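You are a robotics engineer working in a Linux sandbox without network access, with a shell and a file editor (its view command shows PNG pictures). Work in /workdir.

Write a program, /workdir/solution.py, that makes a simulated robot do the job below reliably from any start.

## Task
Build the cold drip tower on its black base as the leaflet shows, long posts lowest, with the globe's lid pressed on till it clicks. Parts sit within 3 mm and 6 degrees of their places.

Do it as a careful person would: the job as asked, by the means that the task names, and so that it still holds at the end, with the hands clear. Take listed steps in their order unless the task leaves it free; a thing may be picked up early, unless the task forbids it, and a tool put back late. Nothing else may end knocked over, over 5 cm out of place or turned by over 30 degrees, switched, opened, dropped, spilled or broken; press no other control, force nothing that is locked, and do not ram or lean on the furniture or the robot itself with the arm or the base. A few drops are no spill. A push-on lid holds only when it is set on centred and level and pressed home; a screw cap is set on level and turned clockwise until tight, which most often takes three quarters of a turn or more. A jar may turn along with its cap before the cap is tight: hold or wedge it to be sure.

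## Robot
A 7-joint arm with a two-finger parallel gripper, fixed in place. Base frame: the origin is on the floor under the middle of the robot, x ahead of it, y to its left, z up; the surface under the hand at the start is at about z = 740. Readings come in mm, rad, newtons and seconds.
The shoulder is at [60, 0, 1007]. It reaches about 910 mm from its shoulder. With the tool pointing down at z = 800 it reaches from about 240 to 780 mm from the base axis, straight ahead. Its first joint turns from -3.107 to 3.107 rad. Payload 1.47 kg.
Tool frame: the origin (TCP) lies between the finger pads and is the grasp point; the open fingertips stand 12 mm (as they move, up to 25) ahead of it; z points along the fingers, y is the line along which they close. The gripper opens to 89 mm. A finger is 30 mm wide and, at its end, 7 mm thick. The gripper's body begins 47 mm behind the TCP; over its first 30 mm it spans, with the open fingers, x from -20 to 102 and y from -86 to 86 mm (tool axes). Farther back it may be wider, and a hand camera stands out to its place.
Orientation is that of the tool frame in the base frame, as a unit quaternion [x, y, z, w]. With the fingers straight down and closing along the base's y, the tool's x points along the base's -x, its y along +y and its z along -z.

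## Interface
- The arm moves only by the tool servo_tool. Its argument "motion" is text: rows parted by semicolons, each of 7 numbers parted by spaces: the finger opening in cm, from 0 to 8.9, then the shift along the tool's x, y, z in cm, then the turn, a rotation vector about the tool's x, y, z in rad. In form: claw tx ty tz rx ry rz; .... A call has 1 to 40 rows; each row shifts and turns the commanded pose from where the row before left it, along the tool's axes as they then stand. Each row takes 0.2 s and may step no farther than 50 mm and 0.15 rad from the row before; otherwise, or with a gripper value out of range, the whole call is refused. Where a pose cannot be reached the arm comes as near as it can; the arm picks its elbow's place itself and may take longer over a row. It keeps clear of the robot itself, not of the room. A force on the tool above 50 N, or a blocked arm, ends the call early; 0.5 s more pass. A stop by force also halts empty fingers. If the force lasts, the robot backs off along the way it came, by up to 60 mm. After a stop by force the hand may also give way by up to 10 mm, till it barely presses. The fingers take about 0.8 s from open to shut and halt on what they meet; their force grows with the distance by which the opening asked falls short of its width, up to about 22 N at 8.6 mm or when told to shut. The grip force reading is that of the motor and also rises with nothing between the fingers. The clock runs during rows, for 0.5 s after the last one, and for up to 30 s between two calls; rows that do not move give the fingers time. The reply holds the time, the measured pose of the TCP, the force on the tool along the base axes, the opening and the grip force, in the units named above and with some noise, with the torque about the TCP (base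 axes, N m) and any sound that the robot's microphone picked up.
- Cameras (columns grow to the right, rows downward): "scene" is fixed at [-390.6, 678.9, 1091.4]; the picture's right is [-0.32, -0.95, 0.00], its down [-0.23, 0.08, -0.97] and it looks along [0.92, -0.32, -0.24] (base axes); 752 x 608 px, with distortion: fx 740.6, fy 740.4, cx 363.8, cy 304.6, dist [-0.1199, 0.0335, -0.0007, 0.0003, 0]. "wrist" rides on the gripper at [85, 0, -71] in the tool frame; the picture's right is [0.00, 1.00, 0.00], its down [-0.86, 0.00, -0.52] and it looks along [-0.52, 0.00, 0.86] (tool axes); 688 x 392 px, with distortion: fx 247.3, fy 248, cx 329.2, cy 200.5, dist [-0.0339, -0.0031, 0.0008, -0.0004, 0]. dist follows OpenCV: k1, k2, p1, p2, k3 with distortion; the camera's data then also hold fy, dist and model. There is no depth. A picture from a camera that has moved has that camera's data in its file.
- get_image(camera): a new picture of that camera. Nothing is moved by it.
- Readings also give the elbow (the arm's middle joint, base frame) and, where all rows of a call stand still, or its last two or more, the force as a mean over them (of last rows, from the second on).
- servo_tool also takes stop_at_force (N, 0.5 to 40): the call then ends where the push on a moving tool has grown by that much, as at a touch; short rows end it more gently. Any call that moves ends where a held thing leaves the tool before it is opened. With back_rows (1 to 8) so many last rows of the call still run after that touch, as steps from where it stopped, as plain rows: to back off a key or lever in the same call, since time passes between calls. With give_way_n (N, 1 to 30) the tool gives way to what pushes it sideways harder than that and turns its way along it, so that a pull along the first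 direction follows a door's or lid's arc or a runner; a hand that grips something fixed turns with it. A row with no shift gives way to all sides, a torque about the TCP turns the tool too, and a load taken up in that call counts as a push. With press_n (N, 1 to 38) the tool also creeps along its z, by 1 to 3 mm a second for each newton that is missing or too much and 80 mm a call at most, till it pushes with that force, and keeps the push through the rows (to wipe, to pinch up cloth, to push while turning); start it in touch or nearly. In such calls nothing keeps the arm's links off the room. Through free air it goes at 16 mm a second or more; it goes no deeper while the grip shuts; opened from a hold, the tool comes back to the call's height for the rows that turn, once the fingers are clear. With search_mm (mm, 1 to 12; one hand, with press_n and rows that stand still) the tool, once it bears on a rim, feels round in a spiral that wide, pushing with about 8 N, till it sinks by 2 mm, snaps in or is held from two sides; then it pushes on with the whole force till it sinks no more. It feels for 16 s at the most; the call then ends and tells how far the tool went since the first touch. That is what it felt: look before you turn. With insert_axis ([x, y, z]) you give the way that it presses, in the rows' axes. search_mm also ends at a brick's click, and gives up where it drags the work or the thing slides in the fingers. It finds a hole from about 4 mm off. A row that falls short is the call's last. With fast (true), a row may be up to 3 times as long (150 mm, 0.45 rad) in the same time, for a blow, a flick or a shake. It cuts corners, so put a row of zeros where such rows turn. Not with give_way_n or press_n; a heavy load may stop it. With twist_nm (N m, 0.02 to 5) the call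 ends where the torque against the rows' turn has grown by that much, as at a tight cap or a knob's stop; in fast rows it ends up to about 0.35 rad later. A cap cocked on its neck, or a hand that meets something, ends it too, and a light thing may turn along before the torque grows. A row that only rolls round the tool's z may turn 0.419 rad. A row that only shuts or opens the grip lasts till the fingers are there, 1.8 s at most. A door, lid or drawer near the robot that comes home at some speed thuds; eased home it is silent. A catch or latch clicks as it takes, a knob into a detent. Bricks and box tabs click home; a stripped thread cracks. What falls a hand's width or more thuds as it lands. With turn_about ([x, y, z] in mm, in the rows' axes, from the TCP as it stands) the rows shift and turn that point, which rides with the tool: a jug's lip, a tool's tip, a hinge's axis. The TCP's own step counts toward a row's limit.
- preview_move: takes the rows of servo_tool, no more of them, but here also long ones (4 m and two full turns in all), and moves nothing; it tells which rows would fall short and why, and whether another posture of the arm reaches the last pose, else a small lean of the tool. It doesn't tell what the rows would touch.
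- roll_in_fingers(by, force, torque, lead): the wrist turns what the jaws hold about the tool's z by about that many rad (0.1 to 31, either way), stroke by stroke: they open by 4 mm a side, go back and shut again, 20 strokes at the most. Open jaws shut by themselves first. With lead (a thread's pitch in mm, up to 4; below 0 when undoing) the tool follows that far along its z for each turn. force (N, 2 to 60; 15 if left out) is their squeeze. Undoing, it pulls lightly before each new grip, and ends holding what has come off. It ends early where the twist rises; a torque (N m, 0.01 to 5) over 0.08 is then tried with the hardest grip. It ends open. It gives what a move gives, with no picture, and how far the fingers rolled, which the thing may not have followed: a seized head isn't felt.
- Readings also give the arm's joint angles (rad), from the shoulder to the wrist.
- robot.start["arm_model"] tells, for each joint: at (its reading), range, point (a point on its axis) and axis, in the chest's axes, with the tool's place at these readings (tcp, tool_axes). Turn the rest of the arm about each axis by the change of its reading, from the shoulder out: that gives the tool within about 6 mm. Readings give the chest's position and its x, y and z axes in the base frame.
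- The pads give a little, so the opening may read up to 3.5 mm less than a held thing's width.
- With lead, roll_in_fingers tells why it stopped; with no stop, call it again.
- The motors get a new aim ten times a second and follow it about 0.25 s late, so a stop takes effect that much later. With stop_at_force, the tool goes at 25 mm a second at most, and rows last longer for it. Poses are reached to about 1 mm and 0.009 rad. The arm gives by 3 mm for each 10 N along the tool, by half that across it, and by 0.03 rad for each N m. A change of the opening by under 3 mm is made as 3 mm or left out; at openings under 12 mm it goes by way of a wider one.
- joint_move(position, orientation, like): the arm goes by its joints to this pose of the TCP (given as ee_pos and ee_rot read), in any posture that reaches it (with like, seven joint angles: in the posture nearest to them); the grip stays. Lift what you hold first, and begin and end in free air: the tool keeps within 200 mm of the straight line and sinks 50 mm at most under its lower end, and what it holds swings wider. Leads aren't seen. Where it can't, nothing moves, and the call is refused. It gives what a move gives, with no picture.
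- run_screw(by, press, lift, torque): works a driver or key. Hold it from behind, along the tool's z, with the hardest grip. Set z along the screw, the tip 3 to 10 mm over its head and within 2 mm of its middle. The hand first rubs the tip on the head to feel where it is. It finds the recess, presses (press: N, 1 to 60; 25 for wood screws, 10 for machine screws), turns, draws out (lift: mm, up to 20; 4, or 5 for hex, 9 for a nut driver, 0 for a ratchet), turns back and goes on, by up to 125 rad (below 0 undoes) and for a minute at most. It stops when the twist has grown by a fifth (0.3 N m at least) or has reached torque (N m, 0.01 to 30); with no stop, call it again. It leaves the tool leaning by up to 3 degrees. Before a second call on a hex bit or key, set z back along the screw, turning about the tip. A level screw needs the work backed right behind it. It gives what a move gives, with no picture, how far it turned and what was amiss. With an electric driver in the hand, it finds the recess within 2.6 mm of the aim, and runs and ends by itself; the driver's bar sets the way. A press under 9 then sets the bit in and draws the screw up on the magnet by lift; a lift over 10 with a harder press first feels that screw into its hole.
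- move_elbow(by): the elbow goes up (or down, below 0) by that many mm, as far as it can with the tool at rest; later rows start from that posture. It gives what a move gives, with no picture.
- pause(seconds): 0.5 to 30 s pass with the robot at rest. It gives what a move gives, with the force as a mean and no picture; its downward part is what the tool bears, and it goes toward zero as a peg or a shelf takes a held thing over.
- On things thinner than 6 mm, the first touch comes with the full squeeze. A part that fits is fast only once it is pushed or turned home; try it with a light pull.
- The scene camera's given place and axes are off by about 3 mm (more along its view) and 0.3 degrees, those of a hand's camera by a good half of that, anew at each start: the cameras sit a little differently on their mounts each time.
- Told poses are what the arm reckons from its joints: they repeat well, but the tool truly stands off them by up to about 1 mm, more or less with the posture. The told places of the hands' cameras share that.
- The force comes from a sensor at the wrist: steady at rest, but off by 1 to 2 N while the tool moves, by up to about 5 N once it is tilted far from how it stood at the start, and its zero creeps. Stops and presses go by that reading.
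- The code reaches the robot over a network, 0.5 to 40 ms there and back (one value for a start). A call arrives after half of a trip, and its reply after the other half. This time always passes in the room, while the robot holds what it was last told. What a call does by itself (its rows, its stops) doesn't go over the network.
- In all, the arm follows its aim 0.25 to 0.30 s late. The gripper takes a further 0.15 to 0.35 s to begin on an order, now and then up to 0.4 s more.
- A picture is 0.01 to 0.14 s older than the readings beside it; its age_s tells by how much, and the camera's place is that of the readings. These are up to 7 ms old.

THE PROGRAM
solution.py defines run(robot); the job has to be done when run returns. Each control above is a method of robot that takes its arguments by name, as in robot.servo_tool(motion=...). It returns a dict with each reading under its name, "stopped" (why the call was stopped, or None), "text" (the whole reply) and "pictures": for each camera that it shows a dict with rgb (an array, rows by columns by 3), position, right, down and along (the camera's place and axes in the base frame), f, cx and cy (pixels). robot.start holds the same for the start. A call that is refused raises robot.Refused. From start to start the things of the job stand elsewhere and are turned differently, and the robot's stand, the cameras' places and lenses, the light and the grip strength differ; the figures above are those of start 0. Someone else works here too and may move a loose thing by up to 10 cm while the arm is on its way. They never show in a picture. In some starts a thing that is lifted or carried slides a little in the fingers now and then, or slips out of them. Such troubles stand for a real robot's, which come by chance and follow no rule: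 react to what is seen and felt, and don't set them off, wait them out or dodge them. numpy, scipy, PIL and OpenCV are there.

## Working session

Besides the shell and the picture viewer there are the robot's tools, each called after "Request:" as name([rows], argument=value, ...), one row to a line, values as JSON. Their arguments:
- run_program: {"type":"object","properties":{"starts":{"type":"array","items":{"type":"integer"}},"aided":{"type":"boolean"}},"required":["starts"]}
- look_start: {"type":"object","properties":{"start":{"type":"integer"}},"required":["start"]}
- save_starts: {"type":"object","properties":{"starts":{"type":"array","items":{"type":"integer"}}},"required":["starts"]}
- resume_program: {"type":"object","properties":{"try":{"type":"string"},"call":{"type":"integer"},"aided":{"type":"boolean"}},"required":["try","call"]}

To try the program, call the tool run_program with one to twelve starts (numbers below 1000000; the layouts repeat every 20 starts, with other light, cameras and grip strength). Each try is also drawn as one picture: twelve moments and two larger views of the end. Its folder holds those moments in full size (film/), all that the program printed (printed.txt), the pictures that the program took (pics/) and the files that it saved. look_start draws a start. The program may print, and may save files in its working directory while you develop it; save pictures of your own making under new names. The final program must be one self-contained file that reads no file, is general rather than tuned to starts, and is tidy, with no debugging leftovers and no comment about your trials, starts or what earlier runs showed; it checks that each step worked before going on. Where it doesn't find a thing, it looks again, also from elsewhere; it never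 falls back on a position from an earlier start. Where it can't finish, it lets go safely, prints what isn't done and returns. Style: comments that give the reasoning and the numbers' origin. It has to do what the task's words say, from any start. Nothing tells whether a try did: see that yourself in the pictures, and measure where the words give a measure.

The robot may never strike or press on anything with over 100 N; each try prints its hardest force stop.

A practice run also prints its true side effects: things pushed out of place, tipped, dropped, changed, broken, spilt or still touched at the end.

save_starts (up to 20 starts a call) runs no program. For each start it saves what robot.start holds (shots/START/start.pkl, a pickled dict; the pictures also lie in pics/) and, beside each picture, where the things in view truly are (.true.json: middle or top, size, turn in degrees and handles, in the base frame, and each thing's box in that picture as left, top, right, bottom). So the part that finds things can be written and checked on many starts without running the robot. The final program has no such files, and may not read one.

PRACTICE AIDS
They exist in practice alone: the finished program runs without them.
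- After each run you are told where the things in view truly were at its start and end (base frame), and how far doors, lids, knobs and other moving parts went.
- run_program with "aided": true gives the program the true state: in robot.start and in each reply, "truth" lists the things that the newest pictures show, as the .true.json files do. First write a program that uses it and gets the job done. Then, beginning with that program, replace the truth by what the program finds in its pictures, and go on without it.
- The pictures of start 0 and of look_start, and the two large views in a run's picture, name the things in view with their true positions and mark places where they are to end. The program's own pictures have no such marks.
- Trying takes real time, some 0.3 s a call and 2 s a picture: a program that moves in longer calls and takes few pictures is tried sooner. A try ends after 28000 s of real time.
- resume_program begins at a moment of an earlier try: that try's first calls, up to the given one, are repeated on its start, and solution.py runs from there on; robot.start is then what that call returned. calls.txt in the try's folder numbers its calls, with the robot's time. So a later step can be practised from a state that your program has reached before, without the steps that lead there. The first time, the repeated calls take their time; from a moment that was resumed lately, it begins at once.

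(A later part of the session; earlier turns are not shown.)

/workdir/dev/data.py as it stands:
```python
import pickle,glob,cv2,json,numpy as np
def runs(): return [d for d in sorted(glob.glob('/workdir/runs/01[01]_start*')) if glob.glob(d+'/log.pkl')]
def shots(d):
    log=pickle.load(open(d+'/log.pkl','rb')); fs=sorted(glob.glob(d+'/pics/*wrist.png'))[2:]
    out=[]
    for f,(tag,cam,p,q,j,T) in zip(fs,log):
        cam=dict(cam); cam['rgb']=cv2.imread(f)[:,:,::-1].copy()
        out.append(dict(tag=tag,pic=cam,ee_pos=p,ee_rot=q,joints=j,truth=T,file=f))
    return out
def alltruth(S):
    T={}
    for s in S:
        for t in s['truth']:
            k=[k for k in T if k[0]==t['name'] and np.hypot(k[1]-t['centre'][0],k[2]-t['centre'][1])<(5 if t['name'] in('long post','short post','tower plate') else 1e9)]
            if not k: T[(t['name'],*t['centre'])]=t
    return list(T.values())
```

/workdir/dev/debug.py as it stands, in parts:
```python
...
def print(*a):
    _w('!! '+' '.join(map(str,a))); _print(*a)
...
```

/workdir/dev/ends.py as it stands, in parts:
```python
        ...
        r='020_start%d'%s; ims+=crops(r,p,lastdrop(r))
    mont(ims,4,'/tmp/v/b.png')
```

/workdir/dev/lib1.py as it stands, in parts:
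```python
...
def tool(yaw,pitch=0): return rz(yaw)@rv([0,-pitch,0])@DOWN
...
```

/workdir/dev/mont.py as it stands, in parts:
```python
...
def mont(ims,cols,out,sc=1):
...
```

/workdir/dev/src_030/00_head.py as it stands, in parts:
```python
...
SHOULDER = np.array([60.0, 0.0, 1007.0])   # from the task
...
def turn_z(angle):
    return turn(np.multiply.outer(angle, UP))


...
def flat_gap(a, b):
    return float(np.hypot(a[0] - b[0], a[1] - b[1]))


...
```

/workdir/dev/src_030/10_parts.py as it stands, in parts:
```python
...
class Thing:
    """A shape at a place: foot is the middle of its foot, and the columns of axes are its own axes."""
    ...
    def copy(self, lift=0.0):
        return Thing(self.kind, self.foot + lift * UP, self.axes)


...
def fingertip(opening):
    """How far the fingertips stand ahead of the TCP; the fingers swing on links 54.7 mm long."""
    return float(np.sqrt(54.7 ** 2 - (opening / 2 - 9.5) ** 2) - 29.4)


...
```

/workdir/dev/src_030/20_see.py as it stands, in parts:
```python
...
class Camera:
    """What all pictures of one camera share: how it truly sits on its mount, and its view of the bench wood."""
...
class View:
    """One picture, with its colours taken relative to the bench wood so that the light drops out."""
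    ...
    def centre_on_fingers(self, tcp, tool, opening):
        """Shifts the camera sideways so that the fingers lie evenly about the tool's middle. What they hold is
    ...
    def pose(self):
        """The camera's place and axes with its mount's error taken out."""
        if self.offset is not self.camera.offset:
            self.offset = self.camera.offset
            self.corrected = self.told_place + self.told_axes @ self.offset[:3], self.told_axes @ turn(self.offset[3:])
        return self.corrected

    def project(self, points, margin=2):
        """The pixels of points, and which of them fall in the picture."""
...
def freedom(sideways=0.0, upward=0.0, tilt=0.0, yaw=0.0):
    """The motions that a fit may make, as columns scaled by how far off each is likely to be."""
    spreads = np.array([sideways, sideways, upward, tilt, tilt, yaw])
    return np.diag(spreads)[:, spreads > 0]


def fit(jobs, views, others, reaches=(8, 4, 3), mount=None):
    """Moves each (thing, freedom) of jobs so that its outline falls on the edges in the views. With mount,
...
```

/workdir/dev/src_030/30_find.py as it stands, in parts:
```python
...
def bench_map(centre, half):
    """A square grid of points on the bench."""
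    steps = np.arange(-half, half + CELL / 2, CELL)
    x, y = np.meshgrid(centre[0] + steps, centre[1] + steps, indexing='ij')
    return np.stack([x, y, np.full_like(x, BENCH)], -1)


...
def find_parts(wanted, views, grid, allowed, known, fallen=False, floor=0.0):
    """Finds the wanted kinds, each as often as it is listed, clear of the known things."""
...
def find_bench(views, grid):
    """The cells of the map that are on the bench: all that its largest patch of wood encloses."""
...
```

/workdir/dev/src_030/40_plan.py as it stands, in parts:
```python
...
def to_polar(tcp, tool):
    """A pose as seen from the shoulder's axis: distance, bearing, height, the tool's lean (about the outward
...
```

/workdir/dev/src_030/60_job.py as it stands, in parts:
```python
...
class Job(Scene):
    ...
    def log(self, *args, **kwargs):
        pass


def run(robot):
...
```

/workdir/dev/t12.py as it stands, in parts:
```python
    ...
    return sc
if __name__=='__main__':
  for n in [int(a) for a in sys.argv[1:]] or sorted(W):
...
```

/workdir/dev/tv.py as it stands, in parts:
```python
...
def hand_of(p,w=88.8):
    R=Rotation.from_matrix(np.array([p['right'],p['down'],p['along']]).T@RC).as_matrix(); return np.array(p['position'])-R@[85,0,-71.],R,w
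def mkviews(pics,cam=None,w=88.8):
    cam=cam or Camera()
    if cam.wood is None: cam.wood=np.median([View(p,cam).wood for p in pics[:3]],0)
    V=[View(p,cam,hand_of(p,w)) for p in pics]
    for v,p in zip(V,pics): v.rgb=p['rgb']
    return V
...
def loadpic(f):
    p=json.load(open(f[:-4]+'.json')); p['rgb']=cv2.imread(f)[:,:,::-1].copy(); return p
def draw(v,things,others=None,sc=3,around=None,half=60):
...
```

```bash
cd /workdir/runs/033_start302; ls; ls pics | head -40; head -30 calls.txt | cut -c1-200
```

```text
calls.txt
film
film.png
pics
printed.txt
solution.py
000_scene.json
000_scene.png
000_wrist.json
000_wrist.png
004_wrist.json
004_wrist.png
006_wrist.json
006_wrist.png
009_wrist.json
009_wrist.png
011_wrist.json
011_wrist.png
014_wrist.json
014_wrist.png
017_wrist.json
017_wrist.png
020_wrist.json
020_wrist.png
022_wrist.json
022_wrist.png
025_wrist.json
025_wrist.png
028_wrist.json
028_wrist.png
031_wrist.json
031_wrist.png
034_wrist.json
034_wrist.png
036_wrist.json
036_wrist.png
039_wrist.json
039_wrist.png
042_wrist.json
042_wrist.png
045_wrist.json
045_wrist.png
048_wrist.json
048_wrist.png
050_wrist.json
050_wrist.png
1 1.0 s servo_tool
2 8.2 s servo_tool
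3 8.2 s get_image
4 11.1 s servo_tool
5 11.1 s get_image
6 13.9 s servo_tool
7 13.9 s get_image
8 17.2 s servo_tool
9 17.2 s get_image
10 23.2 s servo_tool
11 23.3 s get_image
12 24.3 s servo_tool
13 26.5 s servo_tool
14 26.6 s get_image
15 29.4 s servo_tool
16 29.4 s get_image
17 32.2 s servo_tool
18 32.3 s get_image
19 35.5 s servo_tool
20 35.5 s get_image
21 41.1 s servo_tool
22 41.2 s get_image
23 42.2 s servo_tool
24 45.0 s servo_tool
25 45.1 s get_image
26 47.9 s servo_tool
27 47.9 s get_image
28 50.7 s servo_tool
29 50.8 s get_image
30 54.0 s servo_tool
```

View /workdir/runs/033_start302/film.png

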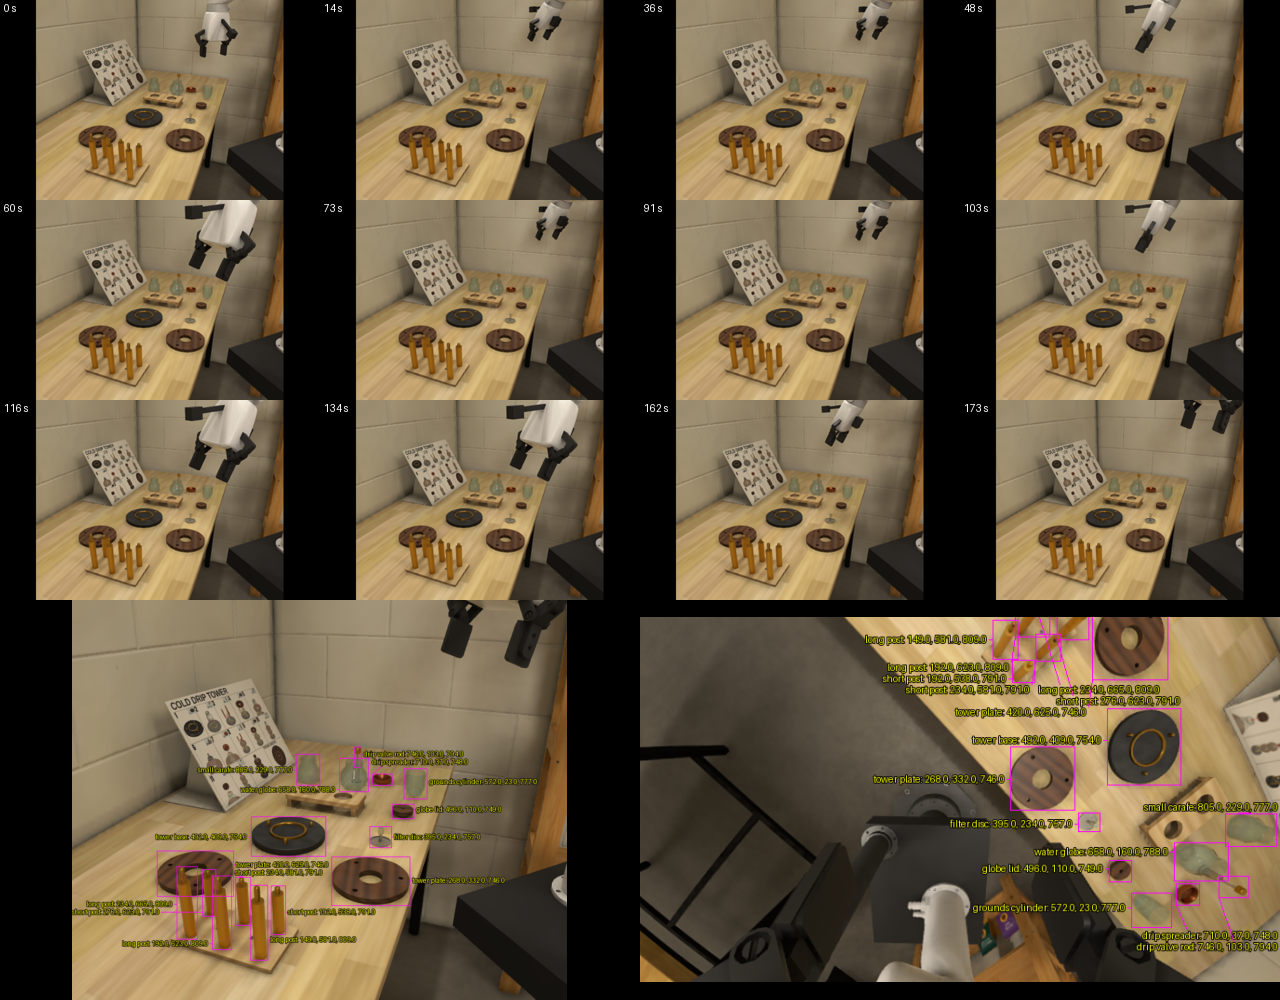

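```bash
cd /workdir/dev; cat > t45.py <<'E'
from tv import *
import glob
fs=sorted(glob.glob('/workdir/runs/033_start302/pics/*_wrist.png'))[1:]
P=[loadpic(f) for f in fs]
cam=Camera()
ims=[]
for k in range(0,15,5):
    V=[View(p,cam,hand_of(p)) for p in P[k:k+5]]
    for v,p in zip(V,P[k:k+5]):
        print(np.exp(v.wood), -np.diff(v.wood), to_polar(*hand_of(p)[:2])[:3]); v.rgb=p['rgb']
    grid=bench_map(SHOULDER,760); b=find_bench(V,grid); print(b.sum(), grid[b].mean(0))
    print([(f.foot,f.score) for f in find_parts(['base'],V,grid,b,[])])
    print([(f.foot,f.score) for f in find_parts(['base'],V,grid,b|True,[])])
    if k==0:
        for v in V: ims+= [v.rgb[:,:,::-1], np.dstack([v.stuffs['black'],v.stuffs['wood'],v.stuffs['walnut']])]
mont([cv2.resize(np.ascontiguousarray(i),None,fx=.6,fy=.6) for i in ims],4,'/tmp/v/a.png')
E
python3 t45.py
```

```text
[170. 145.  98.] [0.16 0.39] [ 419.96    0.84 1080.46]
[109.57  92.64  54.94] [0.17 0.52] [ 420.6     0.49 1080.  ]
[110.75  93.66  55.08] [0.17 0.53] [ 420.9     0.14 1079.55]
[108.61  92.13  53.31] [0.16 0.55] [ 420.24   -0.38 1081.  ]
[170. 145.  98.] [0.16 0.39] [ 420.41    1.36 1079.07]
6891 [ 366.1  -533.55  740.  ]
[]
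[]
[170. 145.  98.] [0.16 0.39] [ 420.36    1.25 1080.3 ]
[170. 145.  98.] [0.16 0.39] [ 420.32    0.9  1080.41]
[113.97  96.84  57.92] [0.16 0.51] [ 420.08    0.55 1080.27]
[113.84  96.08  56.67] [0.17 0.53] [ 420.54    0.03 1080.18]
[170. 145.  98.] [0.16 0.39] [ 419.77    1.6  1079.25]
2606 [ 383.42 -352.73  740.  ]
[]
[]
[170. 145.  98.] [0.16 0.39] [ 420.6     1.25 1079.72]
[170. 145.  98.] [0.16 0.39] [ 420.96    0.9  1080.59]
[111.02  94.58  56.35] [0.16 0.52] [ 420.89    0.55 1080.24]
[113.25  95.78  56.41] [0.17 0.53] [ 420.12    0.03 1080.98]
[170. 145.  98.] [0.16 0.39] [ 421.78    1.59 1079.55]
2646 [ 386.54 -352.83  740.  ]
[]
[]
```

View /tmp/v/a.png

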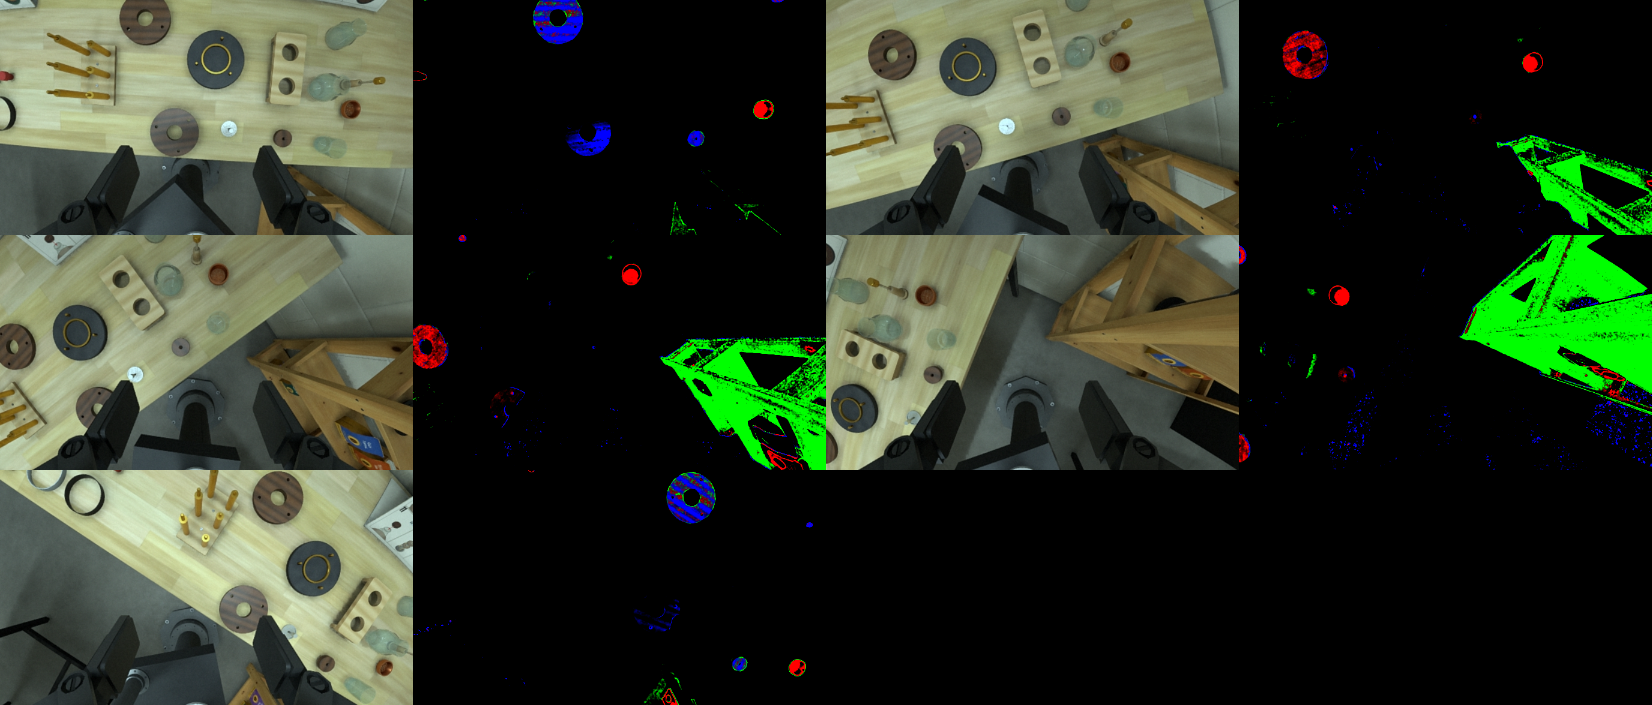

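```bash
cd /workdir/dev; cat > t46.py <<'E'
from tv import *
import glob,os,re,pickle
seen={}
for d in sorted(glob.glob('/workdir/runs/*_start*')):
    n=int(d.split('start')[-1]); fs=sorted(glob.glob(d+'/pics/*_wrist.png'))
    if len(fs)>12 and n not in seen: seen[n]=fs
print(len(seen))
out={}
for n,fs in seen.items():
    # median colour of bench points 20..150 mm round the base, over the first views
    T=[]
    for f in fs[1:12]:
        p=loadpic(f); rgb=cv2.GaussianBlur(p['rgb'].astype(np.float32),(0,0),0.7)+4
        L=np.log(rgb)[:190:3,150:540:3].reshape(-1,3); T.append(L)
    L=np.concatenate(T); t=np.c_[L[:,0]-L[:,1],L[:,1]-L[:,2]]
    H,xe,ye=np.histogram2d(*t.T,bins=(np.arange(-.3,.7,.01),np.arange(-.3,1.2,.01)))
    H=ndimage.gaussian_filter(H,(1.5,3)); i,j=np.unravel_index(np.argmax(H),H.shape)
    m=(np.abs(t-[xe[i],ye[j]])<[.04,.08]).all(1)
    out[n]=(xe[i],ye[j],np.exp(np.median(L[m,1])),m.mean())
A=np.array(list(out.values())); N=np.array(list(out))
print(np.percentile(A,[0,2,10,50,90,98,100],axis=0))
for c in range(4):
    o=np.argsort(A[:,c]); print(c,[(N[i],round(A[i,c],2)) for i in list(o[:6])+list(o[-6:])])
pickle.dump((seen,out),open('/tmp/tints.pkl','wb'))
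E
python3 t46.py; ls /workdir/shots | wc -l
```

```text
130
[[ -0.05   0.25 117.83   0.47]
 [  0.1    0.3  133.77   0.5 ]
 [  0.12   0.32 144.7    0.54]
 [  0.15   0.36 158.25   0.58]
 [  0.19   0.4  175.78   0.63]
 [  0.21   0.43 188.91   0.64]
 [  0.23   0.44 196.14   0.66]]
0 [(np.int64(302), np.float64(-0.05)), (np.int64(13), np.float64(0.06)), (np.int64(11), np.float64(0.09)), (np.int64(5), np.float64(0.11)), (np.int64(2), np.float64(0.11)), (np.int64(115), np.float64(0.11)), (np.int64(310), np.float64(0.2)), (np.int64(208), np.float64(0.21)), (np.int64(8), np.float64(0.21)), (np.int64(17), np.float64(0.21)), (np.int64(299), np.float64(0.21)), (np.int64(241), np.float64(0.23))]
1 [(np.int64(302), np.float64(0.25)), (np.int64(243), np.float64(0.29)), (np.int64(262), np.float64(0.29)), (np.int64(291), np.float64(0.3)), (np.int64(275), np.float64(0.3)), (np.int64(105), np.float64(0.31)), (np.int64(104), np.float64(0.42)), (np.int64(248), np.float64(0.43)), (np.int64(208), np.float64(0.43)), (np.int64(200), np.float64(0.43)), (np.int64(241), np.float64(0.43)), (np.int64(118), np.float64(0.44))]
2 [(np.int64(27), np.float64(117.83)), (np.int64(260), np.float64(126.56)), (np.int64(244), np.float64(132.22)), (np.int64(114), np.float64(134.9)), (np.int64(105), np.float64(138.02)), (np.int64(102), np.float64(139.25)), (np.int64(278), np.float64(183.06)), (np.int64(231), np.float64(183.38)), (np.int64(304), np.float64(188.5)), (np.int64(116), np.float64(189.48)), (np.int64(224), np.float64(191.17)), (np.int64(235), np.float64(196.14))]
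3 [(np.int64(109), np.float64(0.47)), (np.int64(6), np.float64(0.49)), (np.int64(235), np.float64(0.5)), (np.int64(113), np.float64(0.5)), (np.int64(278), np.float64(0.51)), (np.int64(245), np.float64(0.51)), (np.int64(274), np.float64(0.64)), (np.int64(202), np.float64(0.64)), (np.int64(311), np.float64(0.64)), (np.int64(5), np.float64(0.65)), (np.int64(291), np.float64(0.65)), (np.int64(11), np.float64(0.66))]
40
```

View /workdir/runs/033_start300/film.png

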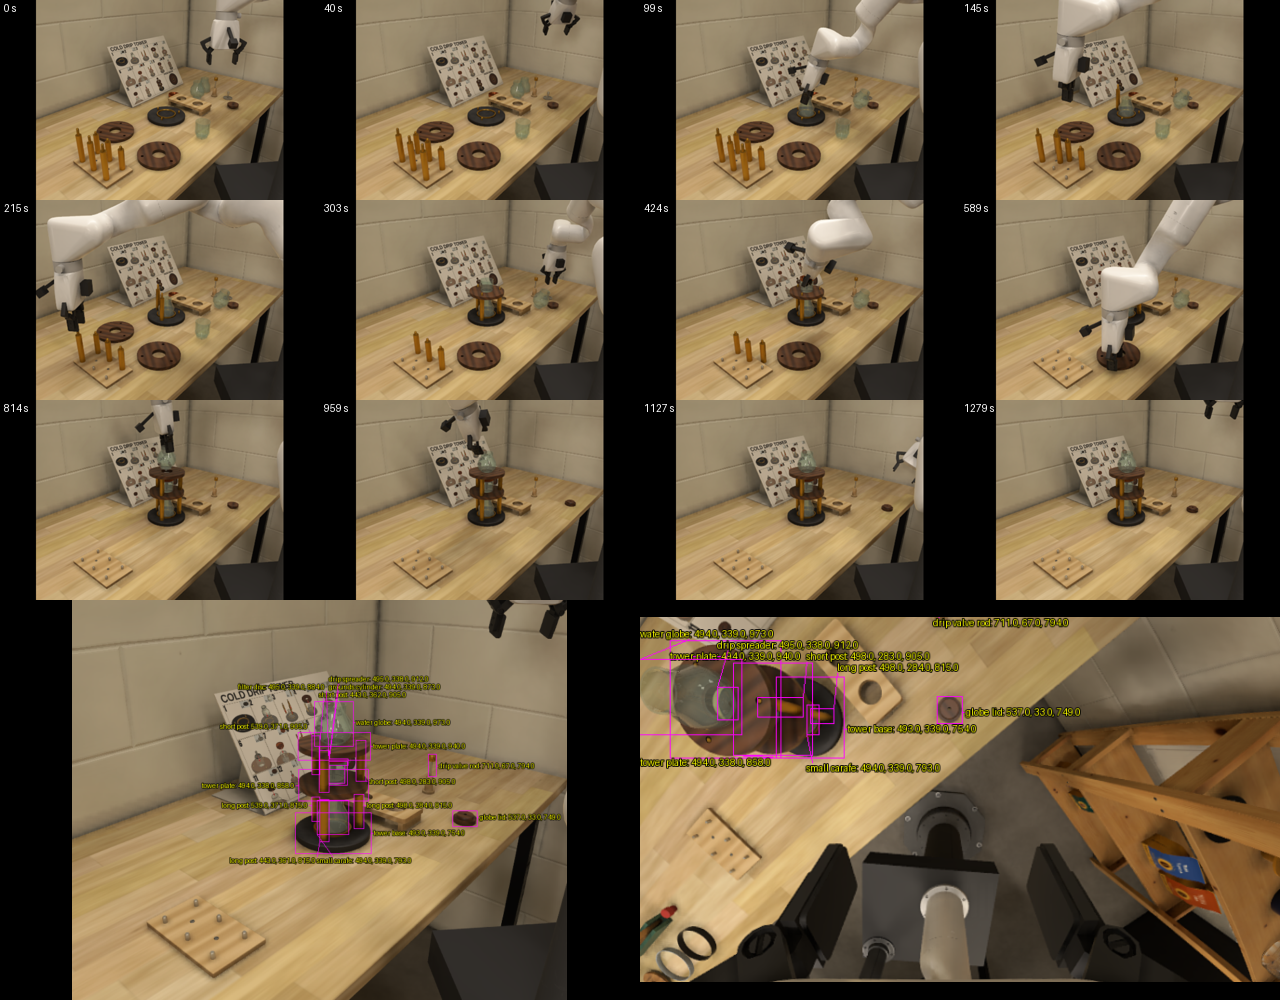

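View /workdir/runs/033_start311/film.png

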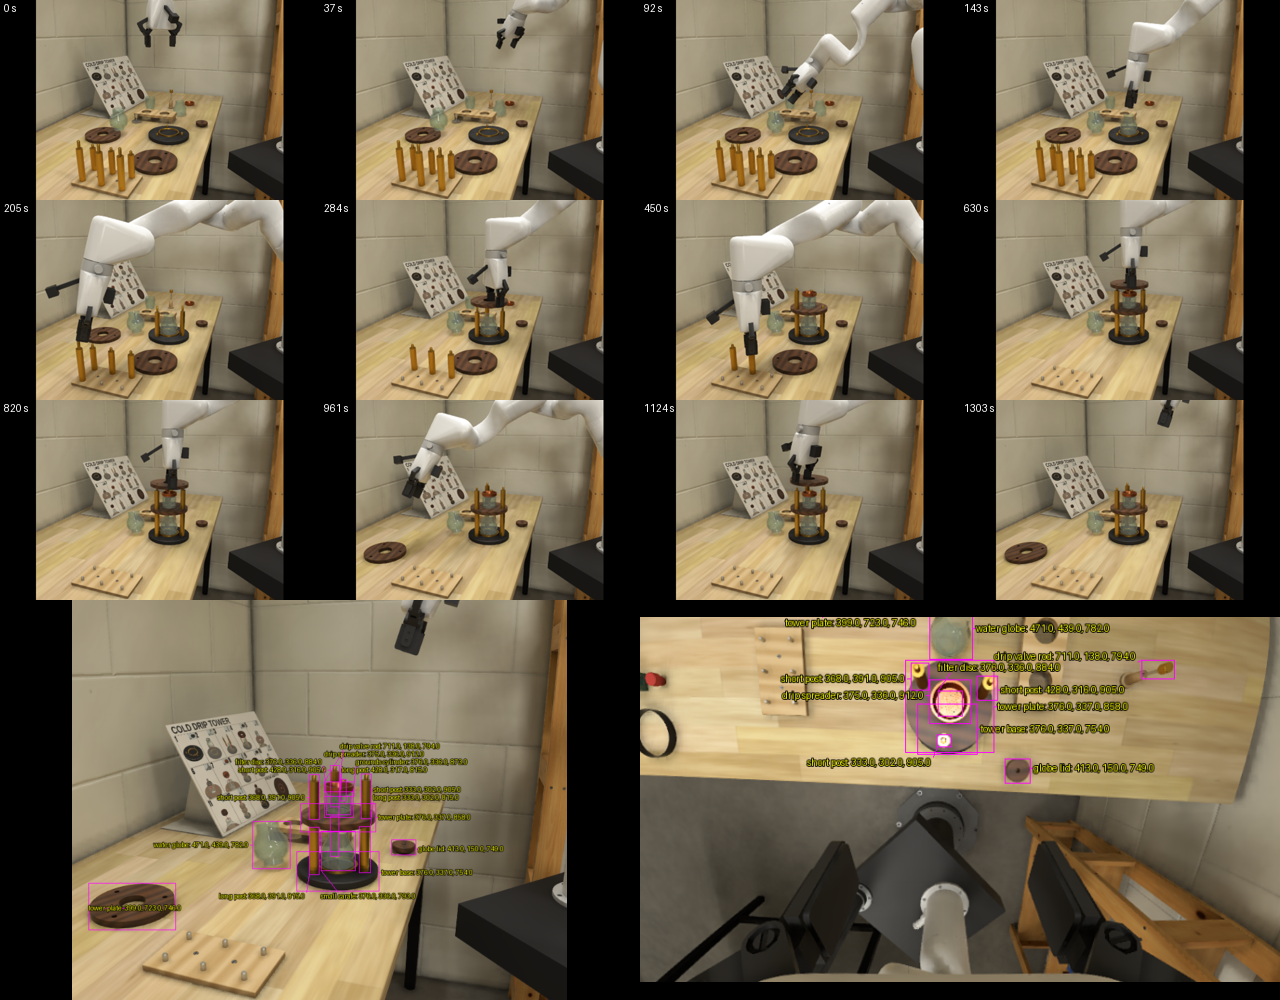

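```bash
cd /workdir/dev; cat > t47.py <<'E'
from tv import *
import glob
def crops(run,point,lo,hi,n,half=45,sc=3,far=330):
    ims=[]
    for f in sorted(glob.glob('/workdir/runs/%s/pics/*_wrist.png'%run)):
        k=int(f.split('/')[-1].split('_')[0])
        if not lo<=k<=hi: continue
        p=loadpic(f); v=mkviews([p])[0]
        if v.project(np.array(point,float),margin=10)[1] and np.linalg.norm(v.pose()[0]-point)<far:
            v.open[:]=255
            im=draw(v,[],sc=sc,around=np.array(point,float),half=half); cv2.putText(im,'%s %d'%(run[-3:],k),(3,14),0,.5,(255,0,0),1); ims.append(im)
    print(len(ims))
    return ims[:n]
if __name__=='__main__':
    mont(crops('033_start300',[537,33,749],520,640,10,half=35,sc=4),5,'/tmp/v/a.png')
    mont(crops('033_start311',[376,337,950],380,780,24,half=130,sc=1,far=260),6,'/tmp/v/b.png')
E
python3 t47.py; cat ../runs/033_start311/calls.txt | grep -n get_image | sed -n '55,200p' | awk '{printf "%s:%s ", $1,$2}'
```

```text
21
16
229:229:407.7 231:231:413.6 237:237:420.8 239:239:425.2 246:246:435.4 248:248:440.3 253:253:446.8 258:258:456.5 260:260:461.7 262:262:465.5 264:264:468.9 266:266:475.8 271:271:482.1 273:273:487.5 281:281:498.3 283:283:503.8 288:288:510.1 290:290:516.0 298:298:526.9 300:300:534.0 308:308:543.9 311:311:551.0 313:313:555.7 315:315:560.0 318:318:565.6 320:320:571.0 322:322:575.2 324:324:579.1 326:326:588.9 331:331:595.8 333:333:600.8 376:376:657.7 399:399:691.6 401:401:695.6 403:403:700.4 405:405:704.2 407:407:708.1 412:412:715.0 414:414:717.1 449:449:767.3 565:565:938.2 574:574:956.8 576:576:961.0 578:578:964.0 580:580:968.6 587:587:989.0 589:589:993.5 591:591:996.6 593:593:1001.3 595:595:1009.8 600:600:1016.9 602:602:1023.8 633:633:1069.0 714:714:1184.3 716:716:1189.7 718:718:1195.1 720:720:1198.7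 722:722:1202.2 727:727:1209.3 729:729:1211.8 766:766:1271.2 773:773:1286.9 775:775:1291.1 777:777:1294.2 779:779:1298.7 
```

View /tmp/v/a.png

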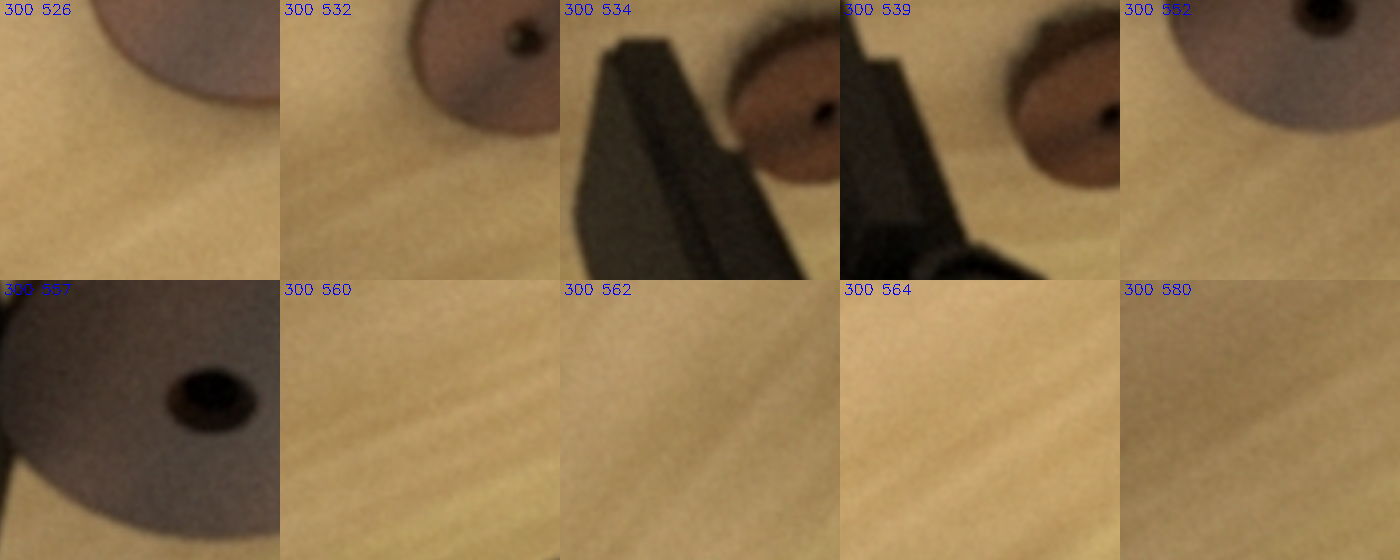

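View /tmp/v/b.png

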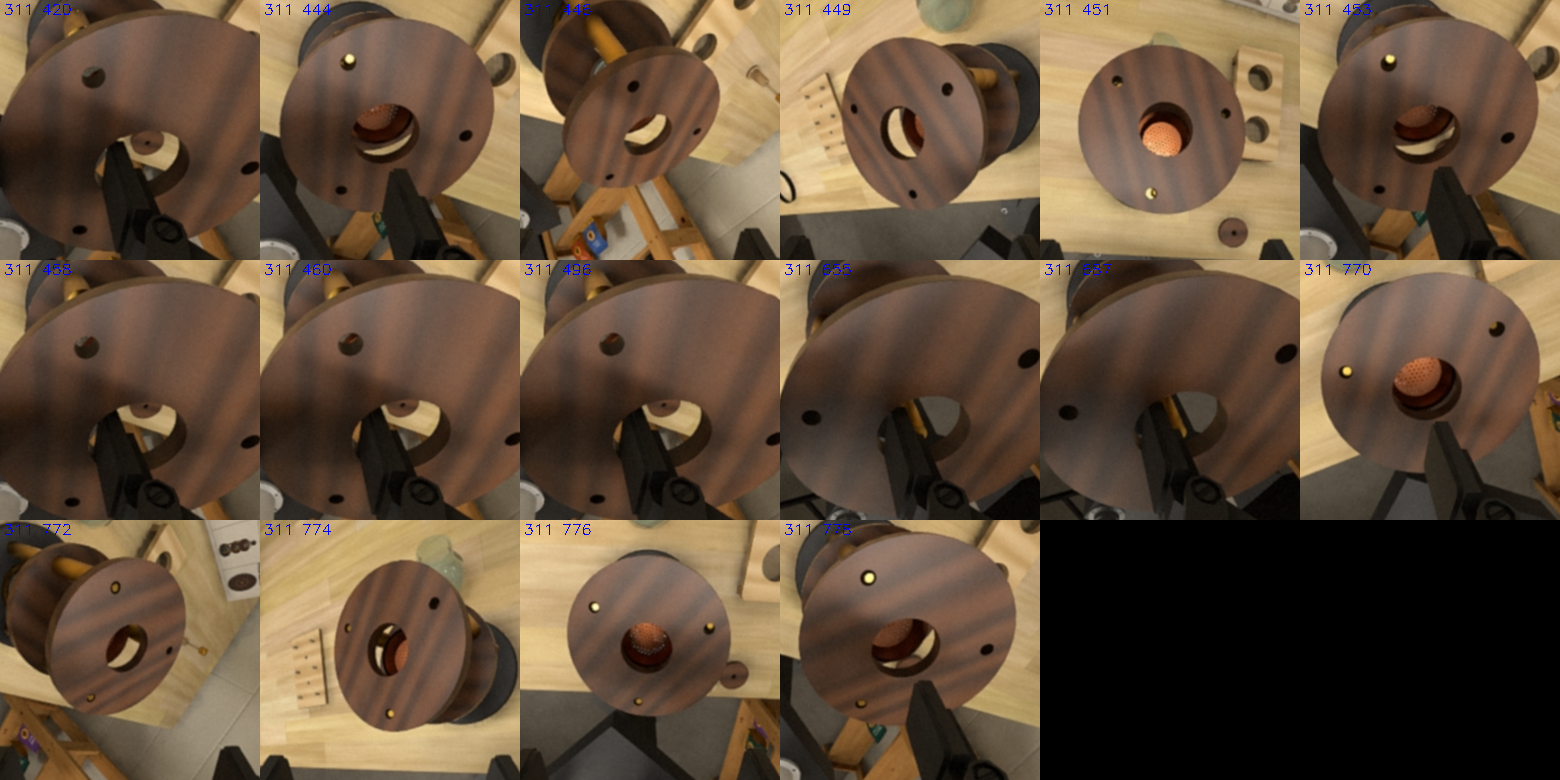

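```bash
cd /workdir/dev; cat > t48.py <<'E'
from t47 import *
run='033_start311'
def V(ks): return mkviews([loadpic('/workdir/runs/%s/pics/%03d_wrist.png'%(run,k)) for k in ks])
ims=[]
for ks in ([446,449,451],[772,774,776]):
    vs=V(ks)
    for v in vs: v.open[:]=255
    p=Thing('plate',[376,337,940],turn_z(np.radians(9+90)))
    s=fit([(p,freedom(5,8,0.15,0.1))],vs,[],(10,8,4,3)); print(p.foot,p.axis,np.degrees(p.tilt),np.degrees(p.yaw),s)
    for v in vs: ims.append(draw(v,[p],sc=2,around=p.middle,half=110))
mont(ims,3,'/tmp/v/b.png')
mont(crops('033_start300',[537,33,749],581,700,15,half=35,sc=4,far=420),5,'/tmp/v/a.png')
E
python3 t48.py; ls ../runs/033_start311/pics | grep png | tr '\n' ' ' | cut -c1200-; cat ../runs/033_start311/pics/444_wrist.json
```

```text
[371.86 339.69 944.98] [ 0.   -0.01  1.  ] 0.6258831500836747 96.89263003539546 [0.51]
[375.31 339.2  938.04] [-0.11  0.03  0.99] 6.513999463962602 98.36092297284371 [0.51]
31
.png 376_wrist.png 420_wrist.png 444_wrist.png 446_wrist.png 449_wrist.png 451_wrist.png 453_wrist.png 458_wrist.png 460_wrist.png 496_wrist.png 616_wrist.png 625_wrist.png 628_wrist.png 630_wrist.png 632_wrist.png 639_wrist.png 641_wrist.png 643_wrist.png 645_wrist.png 647_wrist.png 653_wrist.png 655_wrist.png 687_wrist.png 770_wrist.png 772_wrist.png 774_wrist.png 776_wrist.png 778_wrist.png 783_wrist.png 785_wrist.png 823_wrist.png 830_wrist.png 832_wrist.png 834_wrist.png 836_wrist.png 
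{"position": [362.4, 427.6, 1103.3], "right": [0.9202, -0.3913, -0.0039], "down": [-0.34, -0.8046, 0.4868], "along": [-0.1936, -0.4467, -0.8736], "f": 247.3, "cx": 329.2, "cy": 200.5, "fy": 248.0, "dist": [-0.0339, -0.0031, 0.0008, -0.0004, 0], "model": "radial", "age_s": 0.089}
```

View /tmp/v/a.png

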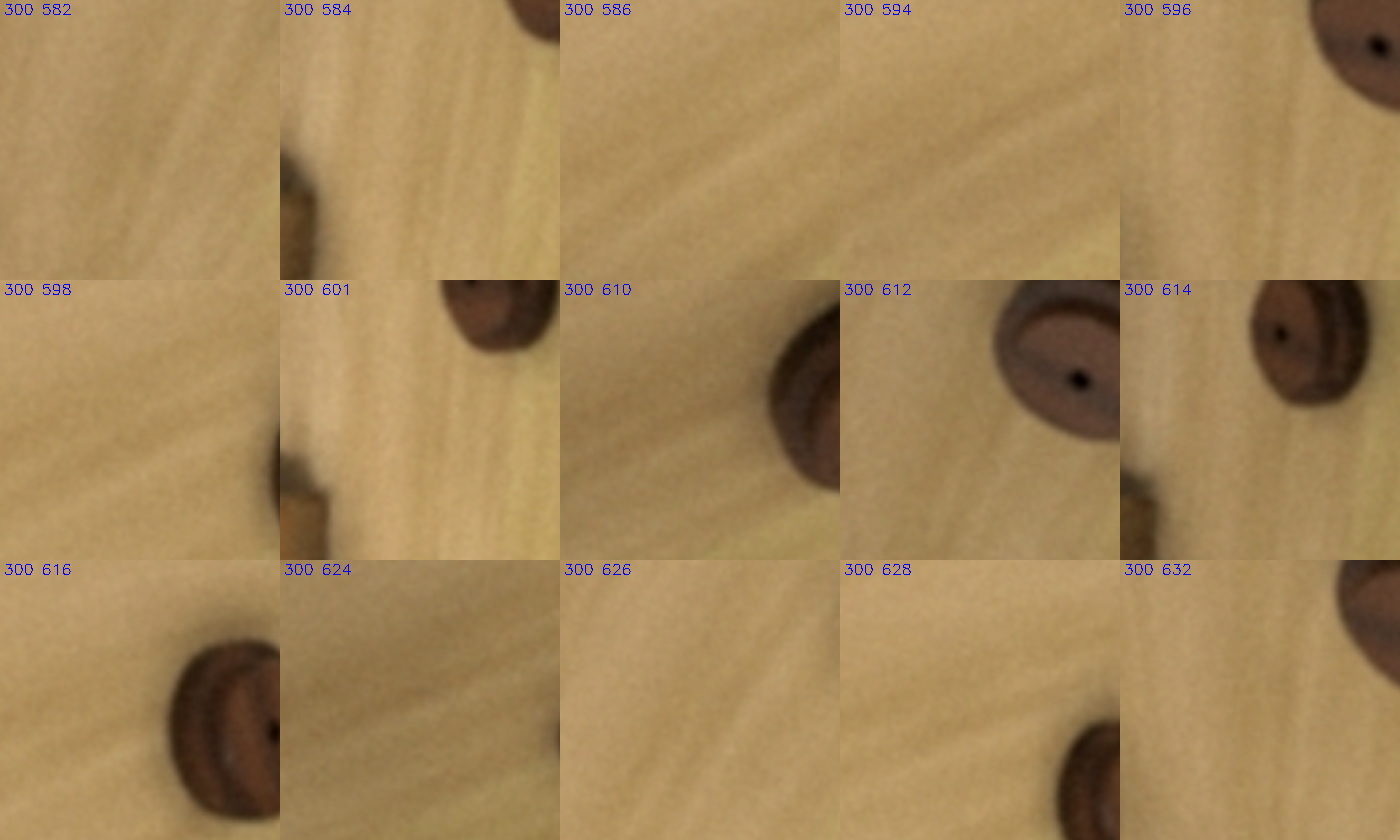

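View /tmp/v/b.png

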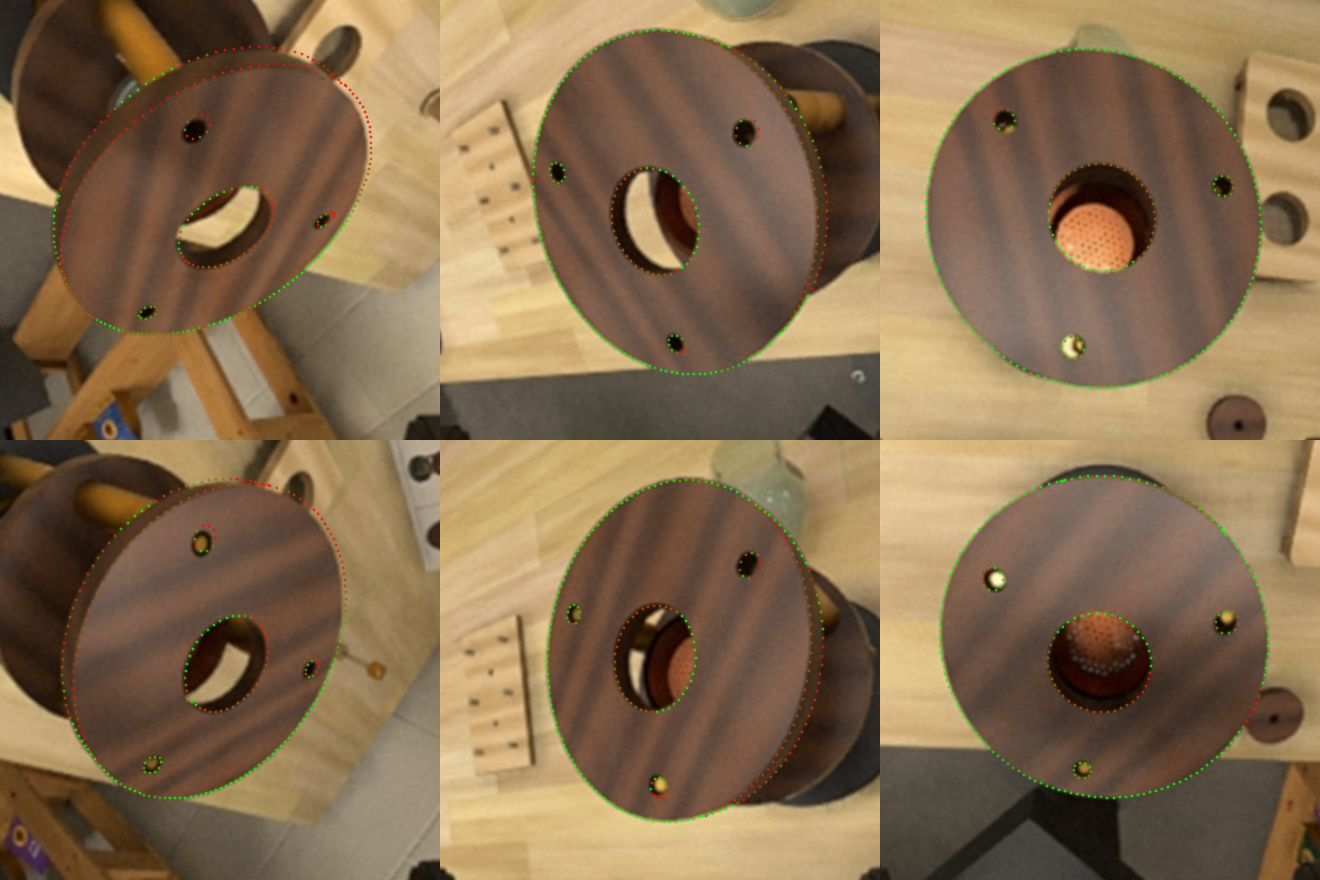

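```bash
cd /workdir/dev; cat > t49.py <<'E'
from t47 import *
run='033_start311'
fs=sorted(glob.glob('/workdir/runs/%s/pics/*_wrist.png'%run)); ks=[int(f.split('/')[-1][:3]) for f in fs]
P={k:loadpic(f) for k,f in zip(ks,fs)}
for k in ks[:20]: print(k,to_polar(*hand_of(P[k])[:2]))
cam=Camera(); cam.wood=np.median([View(P[k],cam).wood for k in ks[4:12]],0)
def V(k,w=88.8):
    v=View(P[k],cam,hand_of(P[k],w)); v.rgb=P[k]['rgb']; return v
F=[Thing('base',[376,337,740],turn_z(np.radians(99))),Thing('plate',[215,475,740],turn_z(np.radians(53))),Thing('plate',[494,570,740],turn_z(np.radians(223)))]
vs=[V(k) for k in ks[4:15]]
print(fit([(t,freedom(3,0,0,.05)) for t in F],vs,F,(5,3,3),mount=freedom(1.2,2.5,.003,.003)),cam.offset,[ (t.foot,np.degrees(t.yaw)) for t in F])
off=cam.offset.copy()
for kk in ([446,449,451],[772,774,776]):
    vs=[V(k) for k in kk]
    p=Thing('plate',[376,337,940],turn_z(np.radians(9+90)))
    s=fit([(p,freedom(5,8,0.15,0.1))],vs,[],(10,8,4,3)); print(p.foot,p.axis,np.degrees(p.tilt),np.degrees(p.yaw),s)
ims=[]
for k in (376,420,460,496,655,687):
    cam.offset=off.copy(); v=V(k,52); tcp,tool,_=hand_of(P[k]); v.centre_on_fingers(tcp,tool,52); d=cam.offset[0]-off[0]
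    low=Thing('plate',[376,337,852],turn_z(np.radians(98)))
    held=min([Thing('plate',tcp+tool@[0,s*44,fingertip(52)+1.5],turn_z(np.radians(98))) for s in (1,-1)],key=lambda t:flat_gap(t.foot,low.foot))
    s1=fit([(held,freedom(3,3,0.05,0.05))],[v],[],(10,6,4,3))
    s2=fit([(low,freedom(2,0,0,0.01))],[v],[held],(5,3))
    print(k,'dx %.2f'%d,'tcp',tcp,'held',held.foot,held.axis,'%.1f'%np.degrees(held.yaw),s1,'low',low.foot,'%.1f'%np.degrees(low.yaw),s2)
    ims.append(draw(v,[held,low],sc=1))
mont(ims,2,'/tmp/v/a.png')
E
python3 t49.py
```

```text
0 [ 491.82    0.84 1100.07   -0.     -0.      2.3 ]
4 [ 419.84    1.19 1080.16    0.     -0.44    0.  ]
6 [ 419.39    0.84 1079.95   -0.     -0.45    0.  ]
9 [ 419.26    0.49 1080.4     0.01   -0.45    0.  ]
11 [ 349.28    0.3  1080.3    -0.01   -0.3    -0.  ]
14 [ 349.9     0.82 1081.04   -0.     -0.3     0.  ]
16 [ 349.43    1.34 1080.85    0.     -0.3     0.  ]
19 [ 569.56    1.48 1081.      0.     -0.5     0.  ]
21 [ 569.03    1.15 1079.92    0.     -0.5     0.  ]
24 [ 569.9     0.82 1081.22   -0.     -0.5    -0.  ]
26 [ 569.56    0.49 1080.73    0.     -0.5    -0.  ]
29 [ 570.34    0.19 1080.95    0.     -0.5     0.  ]
32 [463.41   0.82 940.12  -0.01   0.     1.9 ]
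34 [462.52   0.82 940.25  -0.     0.    -0.  ]
37 [462.63   0.82 940.38   0.     0.    -1.9 ]
40 [650.21   0.87 909.89  -0.    -0.14   0.  ]
48 [531.42   1.12 904.06  -0.77  -0.55   0.18]
51 [558.26   0.75 886.45   0.52  -0.53  -0.11]
53 [624.88   0.93 931.42  -0.23  -0.13   0.09]
56 [575.     0.93 913.23  -0.25  -0.42   0.07]
[0.84 0.64 0.49] [ 1.63  0.34 -0.25 -0.    0.   -0.  ] [(array([375.98, 335.96, 740.  ]), np.float64(98.58517257276921)), (array([214.51, 474.14, 740.  ]), np.float64(52.729347180007096)), (array([493.73, 569.51, 740.  ]), np.float64(-137.09189339698128))]
[372.44 337.47 945.35] [ 0. -0.  1.] 0.041369467113122324 96.91781731798423 [0.58]
[376.13 337.02 938.34] [-0.11  0.04  0.99] 6.777674024231706 98.45705779918461 [0.6]
376 dx -0.12 tcp [ 334.87  352.26 1001.83] held [376.25 336.56 976.88] [ 0. -0.  1.] 98.5 [0.49] low [375.99 336.36 852.  ] 98.0 [0.47]
420 dx -0.62 tcp [ 333.52  353.63 1001.52] held [373.97 337.11 971.78] [0.01 0.   1.  ] 97.4 [0.5] low [375.37 336.51 852.  ] 98.0 [0.44]
460 dx -0.25 tcp [ 330.51  353.36 1002.06] held [371.82 337.26 977.7 ] [-0.02  0.01  1.  ] 98.3 [0.5] low [375.78 336.57 852.  ] 98.0 [0.47]
496 dx -0.12 tcp [ 331.02  352.61 1001.74] held [372.42 336.43 977.14] [-0.01  0.01  1.  ] 98.3 [0.5] low [375.74 336.42 852.  ] 98.0 [0.46]
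655 dx -0.38 tcp [ 356.67  377.61 1003.45] held [372.5  336.51 973.59] [ 0.01 -0.01  1.  ] 98.8 [0.44] low [376.34 336.38 852.  ] 98.0 [0.48]
687 dx -0.38 tcp [ 358.75  380.62 1002.76] held [374.59 339.58 972.95] [ 0.01 -0.01  1.  ] 98.7 [0.44] low [376.1  336.28 852.  ] 98.0 [0.44]
```

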